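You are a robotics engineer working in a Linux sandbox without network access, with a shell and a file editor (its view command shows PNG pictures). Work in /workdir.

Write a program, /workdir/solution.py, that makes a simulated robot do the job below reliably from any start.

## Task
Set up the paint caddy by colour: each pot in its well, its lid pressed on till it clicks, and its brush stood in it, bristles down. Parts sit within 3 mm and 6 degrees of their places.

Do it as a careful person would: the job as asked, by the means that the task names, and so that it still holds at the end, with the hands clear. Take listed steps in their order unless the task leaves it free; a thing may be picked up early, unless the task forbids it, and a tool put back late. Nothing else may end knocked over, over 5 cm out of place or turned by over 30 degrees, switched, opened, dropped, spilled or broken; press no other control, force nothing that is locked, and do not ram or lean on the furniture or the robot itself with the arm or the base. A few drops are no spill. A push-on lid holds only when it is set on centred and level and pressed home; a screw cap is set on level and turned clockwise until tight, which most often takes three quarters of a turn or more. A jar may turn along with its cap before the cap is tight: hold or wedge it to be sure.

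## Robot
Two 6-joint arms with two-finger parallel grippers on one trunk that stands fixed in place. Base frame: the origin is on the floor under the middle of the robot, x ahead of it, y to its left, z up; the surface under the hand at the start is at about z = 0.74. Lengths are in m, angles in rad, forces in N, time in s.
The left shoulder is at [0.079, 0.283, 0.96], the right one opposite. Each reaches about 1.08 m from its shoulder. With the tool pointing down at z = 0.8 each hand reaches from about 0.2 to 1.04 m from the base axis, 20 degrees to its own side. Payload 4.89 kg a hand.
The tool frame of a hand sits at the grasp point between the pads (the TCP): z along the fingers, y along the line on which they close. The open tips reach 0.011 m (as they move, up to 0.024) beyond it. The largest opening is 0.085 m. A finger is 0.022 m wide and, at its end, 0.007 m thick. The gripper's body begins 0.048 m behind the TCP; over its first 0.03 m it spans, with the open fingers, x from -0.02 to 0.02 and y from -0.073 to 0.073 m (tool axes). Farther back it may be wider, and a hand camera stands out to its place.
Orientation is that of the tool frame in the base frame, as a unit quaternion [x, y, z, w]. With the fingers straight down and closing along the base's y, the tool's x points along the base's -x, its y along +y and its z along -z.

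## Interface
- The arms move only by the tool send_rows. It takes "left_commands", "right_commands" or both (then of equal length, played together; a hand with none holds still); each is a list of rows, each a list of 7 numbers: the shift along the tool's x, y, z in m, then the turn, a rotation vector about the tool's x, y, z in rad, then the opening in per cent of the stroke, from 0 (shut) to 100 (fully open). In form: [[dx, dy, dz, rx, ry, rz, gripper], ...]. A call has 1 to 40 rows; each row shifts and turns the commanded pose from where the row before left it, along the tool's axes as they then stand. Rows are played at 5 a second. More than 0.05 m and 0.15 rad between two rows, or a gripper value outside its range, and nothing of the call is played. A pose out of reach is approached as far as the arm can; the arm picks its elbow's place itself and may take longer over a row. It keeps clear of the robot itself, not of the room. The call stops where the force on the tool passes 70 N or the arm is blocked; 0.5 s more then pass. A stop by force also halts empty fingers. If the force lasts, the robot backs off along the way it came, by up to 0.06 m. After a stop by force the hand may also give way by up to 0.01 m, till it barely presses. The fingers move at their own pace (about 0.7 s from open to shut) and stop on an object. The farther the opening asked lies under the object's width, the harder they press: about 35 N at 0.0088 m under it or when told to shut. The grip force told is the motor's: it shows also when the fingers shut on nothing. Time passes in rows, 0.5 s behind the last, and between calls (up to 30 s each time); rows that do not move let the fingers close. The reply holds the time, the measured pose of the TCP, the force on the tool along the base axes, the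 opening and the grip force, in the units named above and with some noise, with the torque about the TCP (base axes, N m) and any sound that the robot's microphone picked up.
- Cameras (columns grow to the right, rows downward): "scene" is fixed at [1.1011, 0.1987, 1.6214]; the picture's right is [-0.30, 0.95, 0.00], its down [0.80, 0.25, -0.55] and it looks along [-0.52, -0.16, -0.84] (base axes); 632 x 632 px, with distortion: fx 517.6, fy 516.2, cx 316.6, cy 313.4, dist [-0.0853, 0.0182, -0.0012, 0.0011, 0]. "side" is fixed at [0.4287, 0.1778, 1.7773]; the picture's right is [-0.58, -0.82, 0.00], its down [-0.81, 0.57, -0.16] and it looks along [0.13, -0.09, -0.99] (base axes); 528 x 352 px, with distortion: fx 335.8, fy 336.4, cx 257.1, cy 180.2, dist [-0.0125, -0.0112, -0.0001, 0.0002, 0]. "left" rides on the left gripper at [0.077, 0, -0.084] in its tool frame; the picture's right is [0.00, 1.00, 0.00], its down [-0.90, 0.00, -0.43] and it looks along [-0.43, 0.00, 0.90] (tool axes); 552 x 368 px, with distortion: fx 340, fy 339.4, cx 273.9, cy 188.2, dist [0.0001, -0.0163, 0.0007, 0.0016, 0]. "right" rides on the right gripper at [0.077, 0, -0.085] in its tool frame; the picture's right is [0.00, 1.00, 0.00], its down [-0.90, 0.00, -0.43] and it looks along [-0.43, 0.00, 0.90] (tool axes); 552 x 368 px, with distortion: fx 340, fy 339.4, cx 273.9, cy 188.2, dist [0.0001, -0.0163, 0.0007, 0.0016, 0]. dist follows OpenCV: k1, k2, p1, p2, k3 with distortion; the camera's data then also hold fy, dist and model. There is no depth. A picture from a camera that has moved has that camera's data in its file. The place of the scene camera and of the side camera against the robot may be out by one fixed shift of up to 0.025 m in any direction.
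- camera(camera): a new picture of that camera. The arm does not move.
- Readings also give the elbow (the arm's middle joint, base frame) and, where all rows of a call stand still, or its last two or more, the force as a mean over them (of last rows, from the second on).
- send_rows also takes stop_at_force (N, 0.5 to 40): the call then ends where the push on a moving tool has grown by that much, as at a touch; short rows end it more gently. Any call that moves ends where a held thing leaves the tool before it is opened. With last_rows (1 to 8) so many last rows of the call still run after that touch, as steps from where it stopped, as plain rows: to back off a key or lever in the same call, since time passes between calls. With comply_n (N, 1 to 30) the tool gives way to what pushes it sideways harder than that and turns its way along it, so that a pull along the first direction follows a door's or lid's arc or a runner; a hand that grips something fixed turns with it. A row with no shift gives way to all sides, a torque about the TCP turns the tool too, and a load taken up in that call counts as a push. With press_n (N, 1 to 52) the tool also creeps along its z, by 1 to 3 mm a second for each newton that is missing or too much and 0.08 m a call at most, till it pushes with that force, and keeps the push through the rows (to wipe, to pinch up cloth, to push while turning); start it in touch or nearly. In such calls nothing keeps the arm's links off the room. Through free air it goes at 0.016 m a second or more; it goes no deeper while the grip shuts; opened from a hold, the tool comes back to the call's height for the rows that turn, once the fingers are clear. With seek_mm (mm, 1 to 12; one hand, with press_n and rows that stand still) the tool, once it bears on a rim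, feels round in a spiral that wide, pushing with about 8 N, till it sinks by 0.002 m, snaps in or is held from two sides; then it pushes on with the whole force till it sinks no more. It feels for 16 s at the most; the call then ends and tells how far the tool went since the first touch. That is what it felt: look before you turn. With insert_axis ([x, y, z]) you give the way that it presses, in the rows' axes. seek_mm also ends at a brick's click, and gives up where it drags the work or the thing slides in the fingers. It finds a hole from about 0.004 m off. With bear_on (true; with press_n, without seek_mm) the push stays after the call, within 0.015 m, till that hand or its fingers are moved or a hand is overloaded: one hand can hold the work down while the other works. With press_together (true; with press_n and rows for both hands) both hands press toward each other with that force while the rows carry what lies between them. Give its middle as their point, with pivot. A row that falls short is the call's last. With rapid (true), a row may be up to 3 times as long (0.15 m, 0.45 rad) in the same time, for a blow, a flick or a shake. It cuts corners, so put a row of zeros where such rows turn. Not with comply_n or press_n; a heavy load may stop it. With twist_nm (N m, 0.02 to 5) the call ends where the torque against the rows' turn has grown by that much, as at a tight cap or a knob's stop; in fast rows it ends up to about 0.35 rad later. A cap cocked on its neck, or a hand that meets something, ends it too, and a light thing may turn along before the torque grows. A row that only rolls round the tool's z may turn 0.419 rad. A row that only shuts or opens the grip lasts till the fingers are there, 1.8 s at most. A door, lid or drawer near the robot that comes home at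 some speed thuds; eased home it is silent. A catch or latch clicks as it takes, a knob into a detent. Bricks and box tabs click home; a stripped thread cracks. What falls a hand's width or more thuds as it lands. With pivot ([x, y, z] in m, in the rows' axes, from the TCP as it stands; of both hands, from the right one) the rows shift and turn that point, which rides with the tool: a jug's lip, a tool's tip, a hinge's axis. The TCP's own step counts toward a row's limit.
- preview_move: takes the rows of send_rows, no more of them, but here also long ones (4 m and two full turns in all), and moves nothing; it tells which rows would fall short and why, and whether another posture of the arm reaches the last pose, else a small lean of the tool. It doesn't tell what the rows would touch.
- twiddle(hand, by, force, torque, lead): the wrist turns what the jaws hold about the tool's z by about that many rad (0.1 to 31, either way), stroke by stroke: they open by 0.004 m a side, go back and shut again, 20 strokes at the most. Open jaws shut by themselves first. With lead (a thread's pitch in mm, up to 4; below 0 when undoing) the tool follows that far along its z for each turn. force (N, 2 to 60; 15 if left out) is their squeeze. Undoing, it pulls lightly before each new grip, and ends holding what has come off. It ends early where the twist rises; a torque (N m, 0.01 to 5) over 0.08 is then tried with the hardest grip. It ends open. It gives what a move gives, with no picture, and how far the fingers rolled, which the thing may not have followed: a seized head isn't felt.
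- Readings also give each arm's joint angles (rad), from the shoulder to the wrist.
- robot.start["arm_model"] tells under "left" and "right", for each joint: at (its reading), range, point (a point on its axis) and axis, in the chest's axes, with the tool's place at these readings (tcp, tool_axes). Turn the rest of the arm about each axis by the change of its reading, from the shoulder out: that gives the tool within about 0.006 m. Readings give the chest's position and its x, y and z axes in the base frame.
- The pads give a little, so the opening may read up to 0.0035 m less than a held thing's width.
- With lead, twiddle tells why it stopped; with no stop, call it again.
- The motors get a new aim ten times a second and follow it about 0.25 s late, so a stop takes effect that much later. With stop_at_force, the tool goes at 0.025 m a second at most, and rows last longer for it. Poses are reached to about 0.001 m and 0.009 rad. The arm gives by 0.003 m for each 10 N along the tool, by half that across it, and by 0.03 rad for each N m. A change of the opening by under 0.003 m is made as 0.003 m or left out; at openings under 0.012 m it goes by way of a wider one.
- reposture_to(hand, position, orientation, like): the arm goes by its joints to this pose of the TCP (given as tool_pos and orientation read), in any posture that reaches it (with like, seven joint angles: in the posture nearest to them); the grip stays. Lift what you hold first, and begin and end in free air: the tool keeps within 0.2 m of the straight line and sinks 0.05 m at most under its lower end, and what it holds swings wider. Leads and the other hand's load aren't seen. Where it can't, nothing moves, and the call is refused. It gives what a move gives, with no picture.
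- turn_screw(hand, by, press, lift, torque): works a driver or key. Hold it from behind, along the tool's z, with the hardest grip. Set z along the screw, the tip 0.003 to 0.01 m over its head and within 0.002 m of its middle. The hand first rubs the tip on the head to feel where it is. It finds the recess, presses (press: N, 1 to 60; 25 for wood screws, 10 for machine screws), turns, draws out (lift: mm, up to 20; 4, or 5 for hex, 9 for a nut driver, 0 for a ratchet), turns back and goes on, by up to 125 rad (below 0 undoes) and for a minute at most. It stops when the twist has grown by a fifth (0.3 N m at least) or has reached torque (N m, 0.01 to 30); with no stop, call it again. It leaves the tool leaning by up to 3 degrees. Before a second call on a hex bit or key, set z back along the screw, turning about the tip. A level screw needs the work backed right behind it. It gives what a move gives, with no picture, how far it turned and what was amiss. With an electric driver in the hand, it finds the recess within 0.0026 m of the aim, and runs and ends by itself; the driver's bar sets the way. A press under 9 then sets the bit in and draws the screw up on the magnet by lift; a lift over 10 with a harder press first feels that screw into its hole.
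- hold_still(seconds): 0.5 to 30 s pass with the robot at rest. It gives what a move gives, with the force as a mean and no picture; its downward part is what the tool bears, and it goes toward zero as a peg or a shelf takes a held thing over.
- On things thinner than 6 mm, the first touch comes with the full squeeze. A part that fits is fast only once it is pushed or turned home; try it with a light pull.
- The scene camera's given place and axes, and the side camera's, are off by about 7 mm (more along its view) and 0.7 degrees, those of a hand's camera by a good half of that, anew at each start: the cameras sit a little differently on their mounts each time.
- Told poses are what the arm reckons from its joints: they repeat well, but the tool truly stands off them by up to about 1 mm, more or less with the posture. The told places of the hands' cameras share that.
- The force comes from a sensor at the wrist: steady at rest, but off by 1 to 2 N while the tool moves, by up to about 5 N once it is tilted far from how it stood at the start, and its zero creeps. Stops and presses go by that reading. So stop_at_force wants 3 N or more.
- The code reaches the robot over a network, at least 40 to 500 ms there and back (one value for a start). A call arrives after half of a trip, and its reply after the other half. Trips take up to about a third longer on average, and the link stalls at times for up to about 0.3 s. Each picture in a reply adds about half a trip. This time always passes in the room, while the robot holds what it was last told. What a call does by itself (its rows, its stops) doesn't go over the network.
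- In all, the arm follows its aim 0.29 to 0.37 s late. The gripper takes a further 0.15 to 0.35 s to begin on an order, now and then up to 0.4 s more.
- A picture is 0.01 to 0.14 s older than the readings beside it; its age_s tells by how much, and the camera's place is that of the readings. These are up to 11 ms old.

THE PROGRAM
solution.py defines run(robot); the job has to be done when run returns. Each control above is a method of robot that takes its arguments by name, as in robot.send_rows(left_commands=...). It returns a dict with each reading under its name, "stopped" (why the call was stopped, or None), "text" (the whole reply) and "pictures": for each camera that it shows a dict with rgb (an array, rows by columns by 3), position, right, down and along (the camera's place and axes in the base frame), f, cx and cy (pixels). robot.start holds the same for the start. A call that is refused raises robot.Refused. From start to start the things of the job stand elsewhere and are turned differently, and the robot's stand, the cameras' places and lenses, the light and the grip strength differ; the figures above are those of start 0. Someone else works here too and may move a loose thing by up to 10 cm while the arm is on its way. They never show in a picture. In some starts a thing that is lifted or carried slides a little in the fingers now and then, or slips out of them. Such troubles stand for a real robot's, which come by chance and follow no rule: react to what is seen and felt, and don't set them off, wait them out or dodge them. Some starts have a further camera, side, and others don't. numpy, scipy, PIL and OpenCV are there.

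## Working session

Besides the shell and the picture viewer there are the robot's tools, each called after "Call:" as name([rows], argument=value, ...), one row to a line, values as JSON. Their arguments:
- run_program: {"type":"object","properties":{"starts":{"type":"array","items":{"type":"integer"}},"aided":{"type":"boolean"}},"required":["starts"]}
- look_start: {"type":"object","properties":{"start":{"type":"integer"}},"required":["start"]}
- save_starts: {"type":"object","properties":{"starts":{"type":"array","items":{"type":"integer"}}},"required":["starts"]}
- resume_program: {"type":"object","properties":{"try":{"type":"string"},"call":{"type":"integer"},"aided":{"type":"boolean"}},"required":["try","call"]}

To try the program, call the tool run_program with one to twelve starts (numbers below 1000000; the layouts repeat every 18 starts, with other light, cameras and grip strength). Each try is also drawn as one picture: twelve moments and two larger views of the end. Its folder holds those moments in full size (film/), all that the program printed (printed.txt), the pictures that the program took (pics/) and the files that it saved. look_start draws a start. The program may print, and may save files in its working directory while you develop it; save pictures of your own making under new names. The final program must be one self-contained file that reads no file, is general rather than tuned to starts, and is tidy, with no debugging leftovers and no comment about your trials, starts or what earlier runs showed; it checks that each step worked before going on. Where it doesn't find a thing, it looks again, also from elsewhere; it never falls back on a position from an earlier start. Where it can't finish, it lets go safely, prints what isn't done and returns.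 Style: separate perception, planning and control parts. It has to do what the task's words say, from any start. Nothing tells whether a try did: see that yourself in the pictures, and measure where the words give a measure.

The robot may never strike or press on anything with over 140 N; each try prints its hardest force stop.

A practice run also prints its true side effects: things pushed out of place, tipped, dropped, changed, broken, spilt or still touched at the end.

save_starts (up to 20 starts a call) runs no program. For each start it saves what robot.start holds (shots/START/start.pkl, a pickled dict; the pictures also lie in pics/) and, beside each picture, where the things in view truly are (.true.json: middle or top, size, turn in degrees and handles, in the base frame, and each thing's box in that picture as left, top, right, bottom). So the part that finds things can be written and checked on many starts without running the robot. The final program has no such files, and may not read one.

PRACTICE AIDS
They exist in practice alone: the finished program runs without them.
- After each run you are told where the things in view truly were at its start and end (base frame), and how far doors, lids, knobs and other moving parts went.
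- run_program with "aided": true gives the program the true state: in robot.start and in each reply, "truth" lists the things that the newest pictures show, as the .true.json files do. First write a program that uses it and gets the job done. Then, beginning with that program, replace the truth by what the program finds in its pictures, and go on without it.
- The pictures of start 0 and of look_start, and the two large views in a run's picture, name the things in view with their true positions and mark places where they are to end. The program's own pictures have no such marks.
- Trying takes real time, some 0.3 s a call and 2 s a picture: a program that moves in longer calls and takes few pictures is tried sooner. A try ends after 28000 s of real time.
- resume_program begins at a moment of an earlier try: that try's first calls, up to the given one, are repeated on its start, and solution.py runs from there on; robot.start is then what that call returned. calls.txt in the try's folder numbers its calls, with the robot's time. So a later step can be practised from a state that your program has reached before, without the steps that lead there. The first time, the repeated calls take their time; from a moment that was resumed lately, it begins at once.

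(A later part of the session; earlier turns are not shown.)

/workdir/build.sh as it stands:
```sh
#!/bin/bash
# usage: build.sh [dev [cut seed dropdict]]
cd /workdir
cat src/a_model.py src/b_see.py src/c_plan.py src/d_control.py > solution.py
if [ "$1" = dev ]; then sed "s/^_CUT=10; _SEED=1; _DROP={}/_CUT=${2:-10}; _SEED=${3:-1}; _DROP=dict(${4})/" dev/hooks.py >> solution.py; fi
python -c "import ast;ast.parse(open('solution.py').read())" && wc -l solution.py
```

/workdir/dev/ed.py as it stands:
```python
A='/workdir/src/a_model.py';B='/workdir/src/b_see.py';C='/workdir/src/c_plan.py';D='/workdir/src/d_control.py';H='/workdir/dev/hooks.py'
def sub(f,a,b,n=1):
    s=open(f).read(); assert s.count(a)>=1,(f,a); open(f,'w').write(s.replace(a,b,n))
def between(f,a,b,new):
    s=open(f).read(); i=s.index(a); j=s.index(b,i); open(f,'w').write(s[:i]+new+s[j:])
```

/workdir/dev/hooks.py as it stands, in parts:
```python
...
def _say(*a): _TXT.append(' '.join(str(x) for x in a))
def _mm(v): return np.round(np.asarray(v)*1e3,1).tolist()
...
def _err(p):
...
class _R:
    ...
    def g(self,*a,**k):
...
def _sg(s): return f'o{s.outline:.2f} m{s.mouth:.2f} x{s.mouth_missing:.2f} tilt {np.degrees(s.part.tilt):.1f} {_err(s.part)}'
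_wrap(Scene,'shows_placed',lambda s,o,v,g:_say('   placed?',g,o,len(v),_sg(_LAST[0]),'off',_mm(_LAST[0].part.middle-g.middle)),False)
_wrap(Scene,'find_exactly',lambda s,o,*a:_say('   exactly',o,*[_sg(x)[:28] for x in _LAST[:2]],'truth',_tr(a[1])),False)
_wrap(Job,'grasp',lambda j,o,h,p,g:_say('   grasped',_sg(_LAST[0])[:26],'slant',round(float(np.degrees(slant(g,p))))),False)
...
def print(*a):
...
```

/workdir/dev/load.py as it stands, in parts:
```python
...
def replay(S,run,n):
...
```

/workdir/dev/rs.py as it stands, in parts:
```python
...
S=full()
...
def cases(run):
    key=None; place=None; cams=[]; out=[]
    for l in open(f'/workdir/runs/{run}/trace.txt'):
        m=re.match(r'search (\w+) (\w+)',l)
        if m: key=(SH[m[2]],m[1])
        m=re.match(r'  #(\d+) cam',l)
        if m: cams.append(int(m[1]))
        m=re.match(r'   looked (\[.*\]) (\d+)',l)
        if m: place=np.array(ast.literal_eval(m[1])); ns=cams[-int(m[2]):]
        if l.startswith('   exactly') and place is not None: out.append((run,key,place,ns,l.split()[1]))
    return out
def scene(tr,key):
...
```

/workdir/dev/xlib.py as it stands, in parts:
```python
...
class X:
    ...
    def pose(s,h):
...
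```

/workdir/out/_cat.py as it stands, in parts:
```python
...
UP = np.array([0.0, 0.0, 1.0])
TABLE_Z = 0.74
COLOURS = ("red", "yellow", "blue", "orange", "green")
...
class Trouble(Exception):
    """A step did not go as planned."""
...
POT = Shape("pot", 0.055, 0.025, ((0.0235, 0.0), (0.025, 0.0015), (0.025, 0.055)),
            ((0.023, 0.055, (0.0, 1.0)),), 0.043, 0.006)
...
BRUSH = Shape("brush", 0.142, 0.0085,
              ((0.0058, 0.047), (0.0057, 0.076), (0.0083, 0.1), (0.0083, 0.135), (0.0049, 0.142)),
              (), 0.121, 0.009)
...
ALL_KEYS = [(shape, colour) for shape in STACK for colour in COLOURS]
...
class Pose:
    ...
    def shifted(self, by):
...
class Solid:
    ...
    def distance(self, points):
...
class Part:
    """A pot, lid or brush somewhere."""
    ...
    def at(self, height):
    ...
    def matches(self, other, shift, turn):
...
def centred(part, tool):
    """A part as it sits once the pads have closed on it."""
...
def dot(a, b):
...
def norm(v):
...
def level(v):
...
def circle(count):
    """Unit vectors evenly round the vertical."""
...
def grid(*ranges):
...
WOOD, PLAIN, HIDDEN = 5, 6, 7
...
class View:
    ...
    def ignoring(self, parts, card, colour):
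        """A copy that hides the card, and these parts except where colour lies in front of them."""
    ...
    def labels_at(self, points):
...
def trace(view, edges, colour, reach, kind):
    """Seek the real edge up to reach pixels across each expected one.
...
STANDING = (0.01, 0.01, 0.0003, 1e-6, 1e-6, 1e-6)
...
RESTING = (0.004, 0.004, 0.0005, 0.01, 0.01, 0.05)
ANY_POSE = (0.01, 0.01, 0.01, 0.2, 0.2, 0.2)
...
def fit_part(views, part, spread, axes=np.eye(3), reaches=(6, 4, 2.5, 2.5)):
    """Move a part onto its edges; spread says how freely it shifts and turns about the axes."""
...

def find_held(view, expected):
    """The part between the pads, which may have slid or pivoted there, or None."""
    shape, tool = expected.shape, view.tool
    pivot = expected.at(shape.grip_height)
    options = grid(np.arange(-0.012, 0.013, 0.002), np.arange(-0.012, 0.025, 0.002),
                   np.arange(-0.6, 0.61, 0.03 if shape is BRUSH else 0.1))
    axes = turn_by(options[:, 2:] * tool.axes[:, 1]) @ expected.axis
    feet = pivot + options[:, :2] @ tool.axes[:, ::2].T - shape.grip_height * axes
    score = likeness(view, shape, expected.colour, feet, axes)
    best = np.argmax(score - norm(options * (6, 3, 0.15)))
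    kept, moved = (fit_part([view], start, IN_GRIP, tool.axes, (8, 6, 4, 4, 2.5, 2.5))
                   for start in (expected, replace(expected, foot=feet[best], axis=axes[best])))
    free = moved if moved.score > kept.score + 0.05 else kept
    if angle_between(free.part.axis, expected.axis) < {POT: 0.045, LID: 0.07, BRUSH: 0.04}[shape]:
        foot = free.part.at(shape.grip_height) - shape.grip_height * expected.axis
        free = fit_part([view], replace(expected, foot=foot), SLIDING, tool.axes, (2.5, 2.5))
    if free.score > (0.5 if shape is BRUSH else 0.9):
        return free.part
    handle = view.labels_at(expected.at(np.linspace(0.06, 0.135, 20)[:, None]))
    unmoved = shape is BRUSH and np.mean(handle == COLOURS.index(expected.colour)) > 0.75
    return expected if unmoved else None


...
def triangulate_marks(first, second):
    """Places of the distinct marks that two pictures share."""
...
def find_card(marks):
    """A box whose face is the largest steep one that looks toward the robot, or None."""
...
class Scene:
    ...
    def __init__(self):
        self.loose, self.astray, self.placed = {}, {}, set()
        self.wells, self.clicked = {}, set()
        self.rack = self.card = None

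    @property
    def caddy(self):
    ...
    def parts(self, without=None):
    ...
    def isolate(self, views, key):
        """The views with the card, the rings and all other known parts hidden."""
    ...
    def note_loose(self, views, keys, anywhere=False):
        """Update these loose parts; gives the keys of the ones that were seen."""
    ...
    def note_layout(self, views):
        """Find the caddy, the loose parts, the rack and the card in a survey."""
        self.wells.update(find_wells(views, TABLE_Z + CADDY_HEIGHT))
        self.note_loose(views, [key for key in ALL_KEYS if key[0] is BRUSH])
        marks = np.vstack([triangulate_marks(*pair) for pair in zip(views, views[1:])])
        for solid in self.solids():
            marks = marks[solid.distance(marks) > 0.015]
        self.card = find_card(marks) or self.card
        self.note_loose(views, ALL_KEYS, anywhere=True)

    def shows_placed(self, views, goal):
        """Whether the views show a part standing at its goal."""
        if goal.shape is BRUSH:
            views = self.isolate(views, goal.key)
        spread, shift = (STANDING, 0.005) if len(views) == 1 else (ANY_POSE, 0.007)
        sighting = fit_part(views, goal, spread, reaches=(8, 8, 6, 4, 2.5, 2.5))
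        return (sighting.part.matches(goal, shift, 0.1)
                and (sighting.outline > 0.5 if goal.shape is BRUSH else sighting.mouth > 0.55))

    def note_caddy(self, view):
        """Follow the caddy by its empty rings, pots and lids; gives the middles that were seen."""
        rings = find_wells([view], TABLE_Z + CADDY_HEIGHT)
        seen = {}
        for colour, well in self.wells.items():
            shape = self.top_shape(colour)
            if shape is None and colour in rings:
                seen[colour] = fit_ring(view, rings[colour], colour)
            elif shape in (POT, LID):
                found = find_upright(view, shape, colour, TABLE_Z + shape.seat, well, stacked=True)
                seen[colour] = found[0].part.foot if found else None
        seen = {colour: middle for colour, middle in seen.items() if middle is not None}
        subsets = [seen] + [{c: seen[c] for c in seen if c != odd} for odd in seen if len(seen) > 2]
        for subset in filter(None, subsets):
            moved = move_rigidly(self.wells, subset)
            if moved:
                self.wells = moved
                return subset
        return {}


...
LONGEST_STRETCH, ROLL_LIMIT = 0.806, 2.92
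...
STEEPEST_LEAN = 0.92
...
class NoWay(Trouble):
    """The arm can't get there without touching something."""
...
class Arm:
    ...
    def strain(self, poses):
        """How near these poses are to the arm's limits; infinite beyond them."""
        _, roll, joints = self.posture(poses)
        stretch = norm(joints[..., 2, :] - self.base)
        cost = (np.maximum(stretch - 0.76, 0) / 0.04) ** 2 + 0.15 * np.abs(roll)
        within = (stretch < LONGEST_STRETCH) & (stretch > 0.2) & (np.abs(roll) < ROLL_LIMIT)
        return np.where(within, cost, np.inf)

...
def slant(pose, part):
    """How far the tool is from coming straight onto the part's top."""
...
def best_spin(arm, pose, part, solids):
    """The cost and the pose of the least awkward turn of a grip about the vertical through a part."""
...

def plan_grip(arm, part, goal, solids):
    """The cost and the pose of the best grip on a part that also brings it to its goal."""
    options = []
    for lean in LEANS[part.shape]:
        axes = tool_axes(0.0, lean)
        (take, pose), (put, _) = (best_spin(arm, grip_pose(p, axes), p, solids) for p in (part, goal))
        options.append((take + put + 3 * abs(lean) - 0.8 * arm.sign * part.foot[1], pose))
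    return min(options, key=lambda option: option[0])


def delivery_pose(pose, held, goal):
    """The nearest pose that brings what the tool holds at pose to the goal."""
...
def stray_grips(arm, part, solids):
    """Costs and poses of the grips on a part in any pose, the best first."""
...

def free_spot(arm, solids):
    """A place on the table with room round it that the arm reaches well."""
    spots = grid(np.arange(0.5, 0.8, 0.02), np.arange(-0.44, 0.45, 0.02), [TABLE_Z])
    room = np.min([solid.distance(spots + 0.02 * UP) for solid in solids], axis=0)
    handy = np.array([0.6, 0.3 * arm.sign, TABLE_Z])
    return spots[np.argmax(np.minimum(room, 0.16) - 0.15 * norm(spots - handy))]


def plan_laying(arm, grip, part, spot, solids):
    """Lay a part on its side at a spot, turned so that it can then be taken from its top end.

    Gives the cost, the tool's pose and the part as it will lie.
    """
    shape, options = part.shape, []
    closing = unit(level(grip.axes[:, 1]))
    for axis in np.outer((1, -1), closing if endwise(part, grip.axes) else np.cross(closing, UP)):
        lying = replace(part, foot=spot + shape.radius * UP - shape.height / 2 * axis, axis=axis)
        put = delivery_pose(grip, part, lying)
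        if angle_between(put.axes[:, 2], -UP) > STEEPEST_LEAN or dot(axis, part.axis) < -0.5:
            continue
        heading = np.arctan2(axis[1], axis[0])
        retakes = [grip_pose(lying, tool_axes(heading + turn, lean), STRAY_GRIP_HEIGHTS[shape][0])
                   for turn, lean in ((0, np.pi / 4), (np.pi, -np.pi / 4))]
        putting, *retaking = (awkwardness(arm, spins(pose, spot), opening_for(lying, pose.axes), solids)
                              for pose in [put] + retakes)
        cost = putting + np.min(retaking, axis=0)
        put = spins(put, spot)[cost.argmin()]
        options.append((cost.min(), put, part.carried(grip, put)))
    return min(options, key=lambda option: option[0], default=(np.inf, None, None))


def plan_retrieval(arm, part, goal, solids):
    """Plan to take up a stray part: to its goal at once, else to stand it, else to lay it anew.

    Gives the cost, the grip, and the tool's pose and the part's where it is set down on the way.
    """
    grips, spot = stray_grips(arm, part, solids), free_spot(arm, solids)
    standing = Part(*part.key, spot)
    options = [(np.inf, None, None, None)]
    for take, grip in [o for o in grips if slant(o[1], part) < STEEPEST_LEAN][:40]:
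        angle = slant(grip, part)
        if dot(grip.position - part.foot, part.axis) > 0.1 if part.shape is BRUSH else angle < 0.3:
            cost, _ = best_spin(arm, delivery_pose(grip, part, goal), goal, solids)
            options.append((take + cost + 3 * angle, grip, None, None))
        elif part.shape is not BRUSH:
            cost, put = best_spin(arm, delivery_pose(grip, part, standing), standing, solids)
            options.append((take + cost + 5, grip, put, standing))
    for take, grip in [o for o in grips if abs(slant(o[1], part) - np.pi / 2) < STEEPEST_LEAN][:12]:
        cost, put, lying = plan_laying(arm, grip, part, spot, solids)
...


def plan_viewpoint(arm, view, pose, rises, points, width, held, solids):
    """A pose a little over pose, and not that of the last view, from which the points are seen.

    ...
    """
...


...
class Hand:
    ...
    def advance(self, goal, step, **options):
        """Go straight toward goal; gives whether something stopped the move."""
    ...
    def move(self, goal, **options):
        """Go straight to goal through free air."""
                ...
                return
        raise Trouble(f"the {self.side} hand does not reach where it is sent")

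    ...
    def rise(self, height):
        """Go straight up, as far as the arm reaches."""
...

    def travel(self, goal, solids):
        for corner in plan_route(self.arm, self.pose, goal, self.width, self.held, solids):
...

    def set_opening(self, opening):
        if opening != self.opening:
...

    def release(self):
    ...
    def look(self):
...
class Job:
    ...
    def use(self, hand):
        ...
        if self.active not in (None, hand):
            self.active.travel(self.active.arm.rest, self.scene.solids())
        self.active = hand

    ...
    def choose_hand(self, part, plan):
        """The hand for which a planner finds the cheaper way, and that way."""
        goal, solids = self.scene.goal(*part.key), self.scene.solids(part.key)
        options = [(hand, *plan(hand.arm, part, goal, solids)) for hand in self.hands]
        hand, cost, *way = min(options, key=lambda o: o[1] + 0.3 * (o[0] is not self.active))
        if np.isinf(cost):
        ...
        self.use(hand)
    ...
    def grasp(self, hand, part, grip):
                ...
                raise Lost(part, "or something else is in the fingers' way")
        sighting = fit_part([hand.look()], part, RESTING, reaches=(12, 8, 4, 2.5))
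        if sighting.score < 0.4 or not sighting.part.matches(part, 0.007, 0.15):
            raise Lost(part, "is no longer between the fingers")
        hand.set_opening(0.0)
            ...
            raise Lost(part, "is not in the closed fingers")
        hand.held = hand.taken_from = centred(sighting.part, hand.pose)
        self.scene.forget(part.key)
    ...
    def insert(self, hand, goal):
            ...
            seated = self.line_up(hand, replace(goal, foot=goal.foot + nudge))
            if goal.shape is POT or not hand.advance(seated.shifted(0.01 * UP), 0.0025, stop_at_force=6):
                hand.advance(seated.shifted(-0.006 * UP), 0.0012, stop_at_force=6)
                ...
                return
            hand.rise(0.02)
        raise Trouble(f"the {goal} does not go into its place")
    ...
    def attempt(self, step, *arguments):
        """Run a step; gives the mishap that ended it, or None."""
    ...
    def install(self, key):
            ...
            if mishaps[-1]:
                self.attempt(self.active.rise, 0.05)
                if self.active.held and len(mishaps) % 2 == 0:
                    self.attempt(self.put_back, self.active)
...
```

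View /workdir/out/m.png

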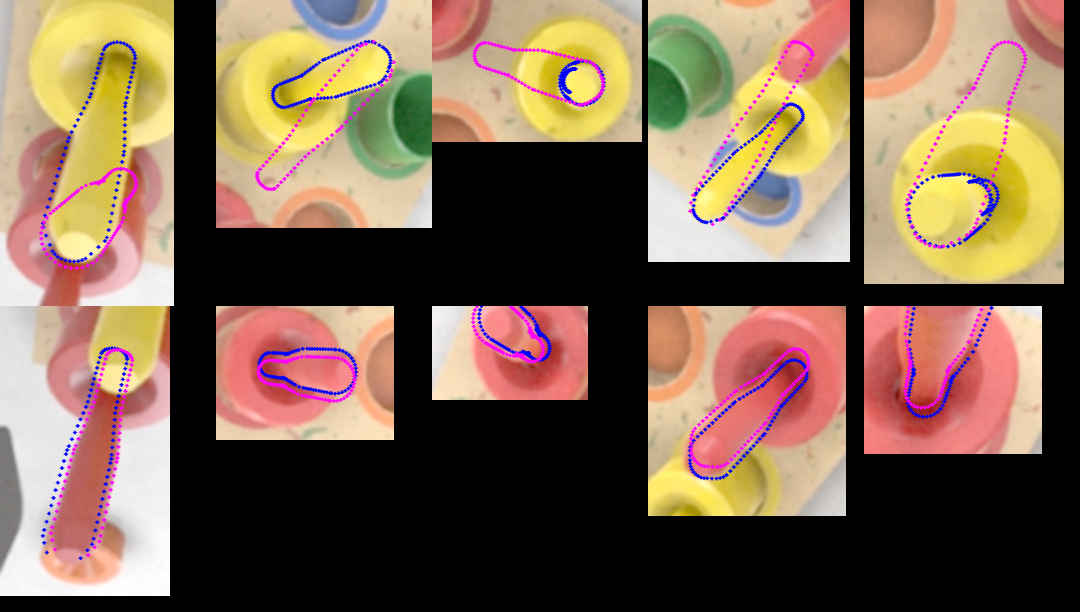

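```bash
cd /workdir/dev; cat > e1.py <<'E'
from ed import *
# card only once
sub(B,'''        marks = np.vstack([triangulate_marks(*pair) for pair in zip(views, views[1:])])
        for solid in self.solids():
            marks = marks[solid.distance(marks) > 0.015]
        self.card = find_card(marks) or self.card
        self.note_loose(views, ALL_KEYS, anywhere=True)
''','''        if self.card is None:
            marks = np.vstack([triangulate_marks(*pair) for pair in zip(views, views[1:])])
            for solid in self.solids():
                marks = marks[solid.distance(marks) > 0.015]
            self.card = find_card(marks)
        self.note_loose(views, ALL_KEYS, anywhere=True)
        self.front = min([part.foot[0] for part in self.parts()], default=self.front)
''')
sub(B,'''        self.rack = self.card = None
''','''        self.rack = self.card = None
        self.front = 0.6    # the table reaches at least this near to the robot
''')
between(B,"    def shows_placed(","    def note_caddy(",'''    def shows_placed(self, views, goal):
        """Whether the views show a part standing at its goal."""
        if goal.shape is BRUSH:
            return shows_handle(self.isolate(views, goal.key), goal)
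        spread, shift = (STANDING, 0.005) if len(views) == 1 else (ANY_POSE, 0.007)
        sighting = fit_part(views, goal, spread, reaches=(8, 8, 6, 4, 2.5, 2.5))
        return sighting.part.matches(goal, shift, 0.1) and sighting.mouth > 0.55

''')
sub(B,'''def find_held(view, expected):''','''def shows_handle(views, brush):
    """Whether a standing brush's handle shows in its colour, and ends where it should."""
    def coloured(views, low, high):
        points = brush.at(np.linspace(low, high, 8)[:, None, None]) + 0.004 * circle(6)
        labels = np.array([view.labels_at(points) for view in views])
        return np.sum(labels == COLOURS.index(brush.colour)) / max(np.sum(labels != HIDDEN), 24)

    without = [view.ignoring([brush], None, brush.colour) for view in views]
    return coloured(views, 0.09, 0.135) > 0.65 and coloured(without, 0.148, 0.158) < 0.4


def find_resting(view, expected):
    """A part as it shows from close by, if it still rests where it was; else None."""
    sighting = fit_part([view], expected, RESTING, reaches=(12, 8, 4, 2.5))
    part = sighting.part
    if part.shape is BRUSH:
        part = replace(part, foot=part.at(dot(expected.middle - part.middle, part.axis)))
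    return part if sighting.score > 0.4 and part.matches(expected, 0.007, 0.15) else None


def find_held(view, expected):''')
sub(D,'''        sighting = fit_part([hand.look()], part, RESTING, reaches=(12, 8, 4, 2.5))
        if sighting.score < 0.4 or not sighting.part.matches(part, 0.007, 0.15):
''','''        seen = find_resting(hand.look(), part)
        if seen is None:
''')
sub(D,"centred(sighting.part, hand.pose)","centred(seen, hand.pose)")
between(D,"            if goal.shape is POT or not hand.advance(seated.shifted(0.01 * UP)","            hand.rise(0.02)",'''            caught = goal.shape is BRUSH and hand.advance(seated.shifted(0.01 * UP), 0.0025,
                                                          stop_at_force=6)
            if not caught and not hand.advance(seated.shifted(-0.011 * UP), 0.0012, stop_at_force=6):
                raise Trouble(f"the {goal} meets no floor in its place")
            if hand.held.foot[2] - goal.foot[2] < 0.008:
                hand.release()
                return
''')
# reach
sub(C,"        within = (stretch < LONGEST_STRETCH) & (stretch > 0.2) & (np.abs(roll) < ROLL_LIMIT)",
"        folded = norm(level(joints[..., 2, :] - self.base)) < 0.17\n        within = (stretch < LONGEST_STRETCH) & ~folded & (np.abs(roll) < ROLL_LIMIT)")
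sub(D,'raise Trouble(f"the {self.side} hand does not reach','raise NoWay(f"the {self.side} hand does not reach')
sub(D,'''            self.active.travel(self.active.arm.rest, self.scene.solids())
''','''            self.active.withdraw(self.scene.solids())
''')
sub(D,'''    def set_opening(self''','''    def withdraw(self, solids):
        """Go to rest; where no way can be planned, go straight there from high up."""
        try:
            self.travel(self.arm.rest, solids)
        except NoWay:
            self.rise(max(TABLE_Z + 0.25 - self.pose.position[2], 0.005))
            self.move(self.arm.rest)

    def set_opening(self''')
sub(D,'''                self.attempt(self.active.rise, 0.05)
''','''                self.attempt(self.active.back_off)
''')
sub(D,'''            self.rise(max(TABLE_Z + 0.25 - self.pose.position[2], 0.005))
''','''            self.back_off(0.2)
''')
sub(D,'''    def travel(self''','''    def back_off(self, height=0.05):
        """Rise, but no farther than till the hand is well over all things on the table."""
        height = min(height, TABLE_Z + 0.26 - self.pose.position[2])
        if height > 0.005:
            self.rise(height)

    def travel(self''')
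# planners take the scene
sub(C,'''def plan_grip(arm, part, goal, solids):
    """The cost and the pose of the best grip on a part that also brings it to its goal."""
    options = []
''','''def plan_grip(arm, part, scene):
    """The cost and the pose of the best grip on a part that also brings it to its goal."""
    goal, solids, options = scene.goal(*part.key), scene.solids(part.key), []
''')
between(C,"def free_spot(","def plan_laying(",'''def free_spots(arm, solids, front):
    """Costs and places of some spots on the arm's side of the table that have room round them."""
    spots = grid(np.arange(front + 0.06, 0.84, 0.02), arm.sign * np.arange(-0.16, 0.45, 0.02), [TABLE_Z])
    room = np.min([solid.distance(spots + 0.02 * UP) for solid in solids], axis=0)
    handy = np.array([0.62, 0.3 * arm.sign, TABLE_Z])
    cost = 30 * np.maximum(0.14 - room, 0) + 4 * norm(spots - handy)
    cost[room < 0.05] = np.inf
    chosen = []
    while len(chosen) < 3 and np.isfinite(cost.min()):
        chosen.append((cost.min(), spots[cost.argmin()]))
        cost[norm(spots - chosen[-1][1]) < 0.1] = np.inf
    return chosen


''')
between(C,"def plan_retrieval(","def plan_viewpoint(",'''def plan_retrieval(arm, part, scene):
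    """Plan to take up a stray part: to its goal at once, else to stand it, else to lay it anew.

    Gives the cost, the grip, and the tool's pose and the part's where it is set down on the way.
    """
    goal, solids = scene.goal(*part.key), scene.solids(part.key)
    grips, spots = stray_grips(arm, part, solids), free_spots(arm, solids, scene.front)
    options = [(np.inf, None, None, None)]
    for take, grip in [o for o in grips if slant(o[1], part) < STEEPEST_LEAN][:40]:
        angle = slant(grip, part)
        if dot(grip.position - part.foot, part.axis) > 0.1 if part.shape is BRUSH else angle < 0.3:
            cost, _ = best_spin(arm, delivery_pose(grip, part, goal), goal, solids)
            options.append((take + cost + 3 * angle, grip, None, None))
        elif part.shape is not BRUSH:
            for stay, spot in spots:
                standing = Part(*part.key, spot)
                cost, put = best_spin(arm, delivery_pose(grip, part, standing), standing, solids)
                options.append((take + cost + stay + 5, grip, put, standing))
    if min(option[0] for option in options) > 20:
        crosswise = [o for o in grips if abs(slant(o[1], part) - np.pi / 2) < STEEPEST_LEAN][:12]
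        for (take, grip), (stay, spot) in product(crosswise, spots):
            cost, put, lying = plan_laying(arm, grip, part, spot, solids)
            options.append((take + cost + stay + 20, grip, put, lying))
    return min(options, key=lambda option: option[0])


''')
sub(D,'''        goal, solids = self.scene.goal(*part.key), self.scene.solids(part.key)
        options = [(hand, *plan(hand.arm, part, goal, solids)) for hand in self.hands]
''','''        options = [(hand, *plan(hand.arm, part, self.scene)) for hand in self.hands]
''')
sub(H,"_say('   placed?',g,o,len(v),_sg(_LAST[0]),'off',_mm(_LAST[0].part.middle-g.middle))","_say('   placed?',g,o,len(v),*([_err(g)] if g.shape is BRUSH else [_sg(_LAST[0]),'off',_mm(_LAST[0].part.middle-g.middle)]))")
sub(H,"*[_sg(x)[:28] for x in _LAST[:2]],","")
E
python e1.py; cat mc.py
cat > t29.py <<'E'
from rs import *
import os
def share(views,brush):
    out=[]
    def coloured(views, low, high):
        points = brush.at(np.linspace(low, high, 8)[:, None, None]) + 0.004 * S.circle(6)
        labels = np.array([view.labels_at(points) for view in views])
        return round(float(np.sum(labels == S.COLOURS.index(brush.colour)) / max(np.sum(labels != S.HIDDEN), 24)),2), int(np.sum(labels != S.HIDDEN))
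    without = [view.ignoring([brush], None, brush.colour) for view in views]
    return coloured(views, 0.09, 0.135), coloured(without, 0.148, 0.158)
for run in sys.argv[1:]:
    cams=[]
    for l in open(f'../runs/{run}/trace.txt'):
        m=re.match(r'  #(\d+) cam',l)
        if m: cams.append(int(m[1]))
        m=re.match(r'   placed\? (\w+) brush (\w+) (\d+)',l)
        if m:
            vs=[replay(S,run,n) for n in cams[-int(m[3]):]]; tr=vs[-1][2]; key=(S.BRUSH,m[1]); sc=scene(tr,key); g=sc.goal(*key)
            iso=sc.isolate([v for v,_,_ in vs],key)
            t=tr[f'{m[1]} chubby brush']
            low=S.replace(g,foot=g.at(-0.012))
            print(run,cams[-1],m[1],m[2],m[3],'true' if S.norm(g.middle-t['centre'])<0.005 else 'absent',t['tilt'],share(iso,g),S.shows_handle(iso,g),'| 12mm high',share(iso,low))
E
python t29.py 015_start2 015_start10 015_start14 015_start1 017_start3 017_start5
```

```text
# Monte Carlo: can a rolled part be retrieved?
from load import *
import sys
S=full(); UP=S.UP
rng=np.random.default_rng(int(sys.argv[2]) if len(sys.argv)>2 else 0)
def scene_for(s,key):
    th=truth(s); sc=S.Scene(); sc.wells=true_wells(th)
    for sh,c in S.ALL_KEYS:
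        t=th[f'{c} {NAME[sh.name]}']; sc.loose[sh,c]=S.Part(sh,c,np.array(t['centre'])-[0,0,sh.height/2])
    sc.rack=S.block_round(np.array([sc.loose[S.BRUSH,c].foot for c in S.COLOURS]),S.RACK_HALF_SIZE,S.RACK_HEIGHT)
    for sh,cols in S.STEPS:
        for c in sorted(cols,key=lambda c:-sc.wells[c][0]):
            if (sh,c)==key:
                p=sc.loose.pop(key); return sc,p
            del sc.loose[sh,c]; sc.placed.add((sh,c))
def surface(p):
    hs=np.linspace(0,p.shape.height,12); pr=np.array(p.shape.profile); rs=np.interp(hs,pr[:,1],pr[:,0])
    R=S.turn_onto(UP,p.axis)
    return np.vstack([p.at(h)+r*S.circle(24)@R.T for h,r in zip(hs,rs)])
def rolled(sc,p0,key):
    sh=key[0]; g=sc.goal(*key)
    for _ in range(200):
        at=p0.foot+rng.random()*(g.foot-p0.foot)+rng.normal(0,.04,3); a=rng.uniform(0,6.3); ax=np.array([np.cos(a),np.sin(a),0]); d=np.cross(UP,ax)
        mk=lambda c:S.Part(*key,S.level(c)+(.74+sh.radius)*UP-sh.height/2*ax,ax)
        gap=lambda c:min(so.distance(surface(mk(c))).min() for so in sc.solids())
        if gap(at)<0: continue
        for t in np.arange(0,rng.exponential(.15),.001):
            if gap(at+.001*d)<0: break
            at=at+.001*d
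        if .42<at[0]<1.0 and abs(at[1])<.65: return mk(at),gap(at)
def solve(sc,p,key):
    steps=[]
    for _ in range(4):
        o=[(S.plan_retrieval(S.Arm(s),p,sc.goal(*key),sc.solids(key)),s) for s in ('left','right')]
        (c,g,put,rest),side=min(o,key=lambda o:o[0][0])
        if np.isinf(c): return steps+['FAIL']
        steps.append(f"{side[0]}{'E' if S.endwise(p,g.axes) else ''} c{c:.0f} lean{np.degrees(S.angle_between(g.axes[:,2],-UP)):.0f} bank{np.degrees(np.arcsin(abs(g.axes[2,1]))):.0f} sl{np.degrees(S.slant(g,p)):.0f}")
        if rest is None or rest.tilt<.1: return steps
        p=rest
    return steps+['LOOP']
if __name__=='__main__':
    sh={s.name:s for s in S.STACK}[sys.argv[1]]
    for i in range(int(sys.argv[3]) if len(sys.argv)>3 else 24):
        s=i%18; key=sh,S.COLOURS[rng.integers(5)]
        sc,p0=scene_for(s,key); p,gap=rolled(sc,p0,key); t=time.time()
        print(s,key[1].ljust(6),p.middle[:2].round(2),p.axis[:2].round(1),'gap %3.0f'%(gap*1e3),' | '.join(solve(sc,p,key)),'%.0fs'%(time.time()-t),flush=True)
015_start2 424 blue False 1 true 0 ((1.0, 34), (0.81, 27)) False | 12mm high ((1.0, 24), (0.62, 24))
015_start2 426 blue True 1 true 0 ((1.0, 33), (0.0, 25)) True | 12mm high ((0.88, 21), (0.58, 22))
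015_start2 453 green True 1 true 0 ((1.0, 33), (0.0, 26)) True | 12mm high ((0.88, 21), (0.46, 20))
015_start2 478 yellow False 1 true 1 ((1.0, 33), (0.0, 18)) True | 12mm high ((0.88, 21), (0.58, 14))
015_start2 481 yellow True 1 true 1 ((1.0, 30), (0.0, 22)) True | 12mm high ((0.79, 19), (0.46, 16))
015_start2 507 orange False 1 true 0 ((1.0, 33), (0.0, 18)) True | 12mm high ((0.92, 22), (0.38, 9))
015_start2 509 orange False 1 true 0 ((1.0, 33), (0.0, 16)) True | 12mm high ((0.88, 21), (0.62, 15))
015_start2 522 orange True 4 true 0 ((1.0, 107), (0.0, 48)) True | 12mm high ((1.0, 72), (0.77, 56))
015_start2 553 red False 1 true 0 ((1.0, 28), (0.0, 0)) True | 12mm high ((0.71, 17), (0.17, 4))
015_start2 556 red True 1 true 0 ((1.0, 24), (0.0, 12)) True | 12mm high ((0.54, 13), (0.33, 10))
015_start2 573 red True 5 true 0 ((1.0, 47), (0.0, 26)) True | 12mm high ((1.0, 28), (0.62, 21))
015_start2 573 yellow True 5 true 1 ((1.0, 95), (0.0, 48)) True | 12mm high ((1.0, 59), (0.68, 44))
015_start2 573 blue True 5 true 0 ((1.0, 145), (0.0, 95)) True | 12mm high ((1.0, 91), (0.54, 83))
015_start2 573 orange True 5 true 0 ((0.98, 64), (0.0, 33)) True | 12mm high ((1.0, 39), (0.29, 28))
015_start2 573 green True 5 true 0 ((1.0, 106), (0.0, 52)) True | 12mm high ((1.0, 69), (0.56, 48))
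015_start10 1301 yellow True 1 true 0 ((1.0, 33), (0.0, 25)) True | 12mm high ((0.92, 22), (0.33, 21))
015_start10 1327 orange True 1 true 0 ((1.0, 39), (0.0, 34)) True | 12mm high ((1.0, 27), (0.53, 30))
015_start10 2740 yellow True 5 true 0 ((1.0, 86), (0.0, 44)) True | 12mm high ((1.0, 53), (0.44, 39))
015_start10 3495 yellow True 5 true 0 ((1.0, 85), (0.0, 44)) True | 12mm high ((1.0, 52), (0.47, 38))
015_start10 3495 orange True 5 true 0 ((1.0, 37), (0.0, 18)) True | 12mm high ((0.71, 17), (0.42, 15))
015_start14 1962 green True 1 true 0 ((1.0, 38), (0.0, 32)) True | 12mm high ((1.0, 27), (0.69, 29))
015_start14 1989 yellow False 1 true 1 ((1.0, 43), (0.54, 39)) False | 12mm high ((1.0, 31), (0.77, 35))
015_start14 1992 yellow True 1 true 1 ((1.0, 39), (0.0, 34)) True | 12mm high ((1.0, 27), (0.61, 31))
015_start14 3599 yellow False 5 true 12 ((0.58, 100), (0.0, 63)) False | 12mm high ((0.76, 72), (0.0, 55))
015_start14 5929 yellow True 4 true 0 ((1.0, 114), (0.0, 58)) True | 12mm high ((1.0, 79), (0.77, 84))
015_start14 5946 yellow True 5 true 0 ((1.0, 84), (0.0, 51)) True | 12mm high ((1.0, 51), (0.71, 45))
017_start3 1414 red False 1 true 0 ((0.91, 43), (0.0, 42)) True | 12mm high ((0.94, 32), (0.65, 37))
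017_start3 1416 red False 1 true 0 ((1.0, 45), (0.09, 43)) True | 12mm high ((1.0, 34), (0.69, 39))
017_start3 1429 red True 4 true 0 ((0.93, 69), (0.0, 46)) True | 12mm high ((0.89, 46), (0.57, 42))
017_start3 1457 orange False 4 absent 89 ((0.0, 93), (0.13, 85)) False | 12mm high ((0.0, 69), (0.0, 64))
017_start3 1482 orange False 1 true 4 ((0.04, 1), (0.0, 0)) False | 12mm high ((0.0, 0), (0.17, 4))
017_start3 1484 orange False 1 true 4 ((1.0, 40), (0.0, 37)) True | 12mm high ((1.0, 29), (0.85, 33))
017_start3 1497 orange True 4 true 4 ((0.99, 71), (0.0, 53)) True | 12mm high ((1.0, 51), (0.49, 45))
017_start3 1554 yellow False 4 absent 0 ((0.0, 40), (0.0, 34)) False | 12mm high ((0.0, 29), (0.0, 43))
017_start3 1572 red True 5 true 0 ((1.0, 133), (0.0, 76)) True | 12mm high ((1.0, 85), (0.57, 80))
017_start3 1572 orange True 5 true 4 ((0.98, 126), (0.0, 72)) True | 12mm high ((0.98, 81), (0.77, 64))
017_start5 952 yellow False 4 absent 88 ((0.0, 19), (0.0, 41)) False | 12mm high ((0.0, 2), (0.0, 51))
017_start5 1041 yellow False 1 true 0 ((0.08, 4), (0.0, 0)) False | 12mm high ((0.0, 0), (0.0, 0))
017_start5 1043 yellow False 1 true 0 ((0.42, 12), (0.0, 2)) False | 12mm high ((0.08, 2), (0.0, 0))
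017_start5 1056 yellow True 4 true 0 ((0.97, 91), (0.0, 72)) True | 12mm high ((1.0, 57), (0.42, 64))
017_start5 1119 red True 1 true 0 ((1.0, 43), (0.0, 40)) True | 12mm high ((1.0, 32), (0.73, 37))
017_start5 1135 red True 5 true 0 ((0.93, 46), (0.0, 25)) True | 12mm high ((0.88, 34), (0.04, 1))
017_start5 1135 yellow False 5 true 0 ((1.0, 67), (0.0, 23)) True | 12mm high ((1.0, 37), (0.58, 24))
```

```bash
cd /workdir; sed -i 's/S.plan_retrieval(S.Arm(s),p,sc.goal(\*key),sc.solids(key))/S.plan_retrieval(S.Arm(s),p,sc)/; s/    sc.rack=S.block_round/    sc.front=min(p.foot[0] for p in sc.loose.values())\n    sc.rack=S.block_round/' dev/mc.py; cd dev; (python mc.py pot 1 10 > ../out/a.txt & python mc.py brush 1 10 > ../out/b.txt; wait); cat ../out/a.txt ../out/b.txt; cd ..; ./build.sh dev 25 1
```

```text
0 blue   [ 0.54 -0.21] [ 0. -1.] gap   1 r c11 lean44 bank23 sl51 2s
1 blue   [0.54 0.02] [ 0. -1.] gap   1 r c11 lean44 bank22 sl51 0s
2 blue   [ 0.64 -0.22] [-1.   0.2] gap  82 l c7 lean45 bank0 sl45 2s
3 green  [0.63 0.13] [-0.2  1. ] gap  39 l c6 lean39 bank0 sl51 2s
4 orange [0.49 0.36] [0.5 0.9] gap   0 l c10 lean44 bank22 sl51 2s
5 orange [0.74 0.17] [1. 0.] gap  39 l c9 lean40 bank11 sl51 2s
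6 blue   [ 0.6  -0.09] [-0.6 -0.8] gap   0 r c8 lean39 bank0 sl51 2s
7 blue   [ 0.6  -0.19] [-0.9 -0.5] gap   0 r c10 lean44 bank23 sl51 1s
8 green  [0.73 0.44] [ 0.6 -0.8] gap  55 l c7 lean39 bank0 sl51 1s
9 orange [0.56 0.15] [-1.  -0.1] gap   0 l c10 lean52 bank0 sl38 2s
0 blue   [ 0.66 -0.14] [1. 0.] gap   1 l c23 lean0 bank0 sl90 | l c3 lean52 bank0 sl38 6s
1 blue   [ 0.65 -0.15] [0.5 0.9] gap   1 l c23 lean0 bank0 sl90 | l c3 lean45 bank0 sl45 4s
2 orange [ 0.9  -0.26] [-0.1 -1. ] gap   1 FAIL 0s
3 yellow [ 0.68 -0.22] [-0.  1.] gap   5 l c21 lean0 bank0 sl90 | r c3 lean52 bank0 sl38 4s
4 green  [0.69 0.02] [0.3 1. ] gap   0 FAIL 0s
5 yellow [ 0.81 -0.2 ] [ 0.2 -1. ] gap   1 r c23 lean6 bank0 sl96 | l c3 lean52 bank0 sl38 4s
6 orange [ 0.86 -0.13] [ 0.2 -1. ] gap   1 r c23 lean0 bank0 sl90 | r c3 lean45 bank0 sl45 5s
7 orange [ 0.65 -0.29] [-1.  -0.1] gap  73 l c3 lean52 bank0 sl38 1s
8 red    [0.76 0.05] [1.  0.1] gap   0 FAIL 0s
9 yellow [ 0.86 -0.13] [-0.8 -0.6] gap   0 r c24 lean6 bank0 sl84 | l c3 lean52 bank0 sl38 3s
2068 solution.py
```

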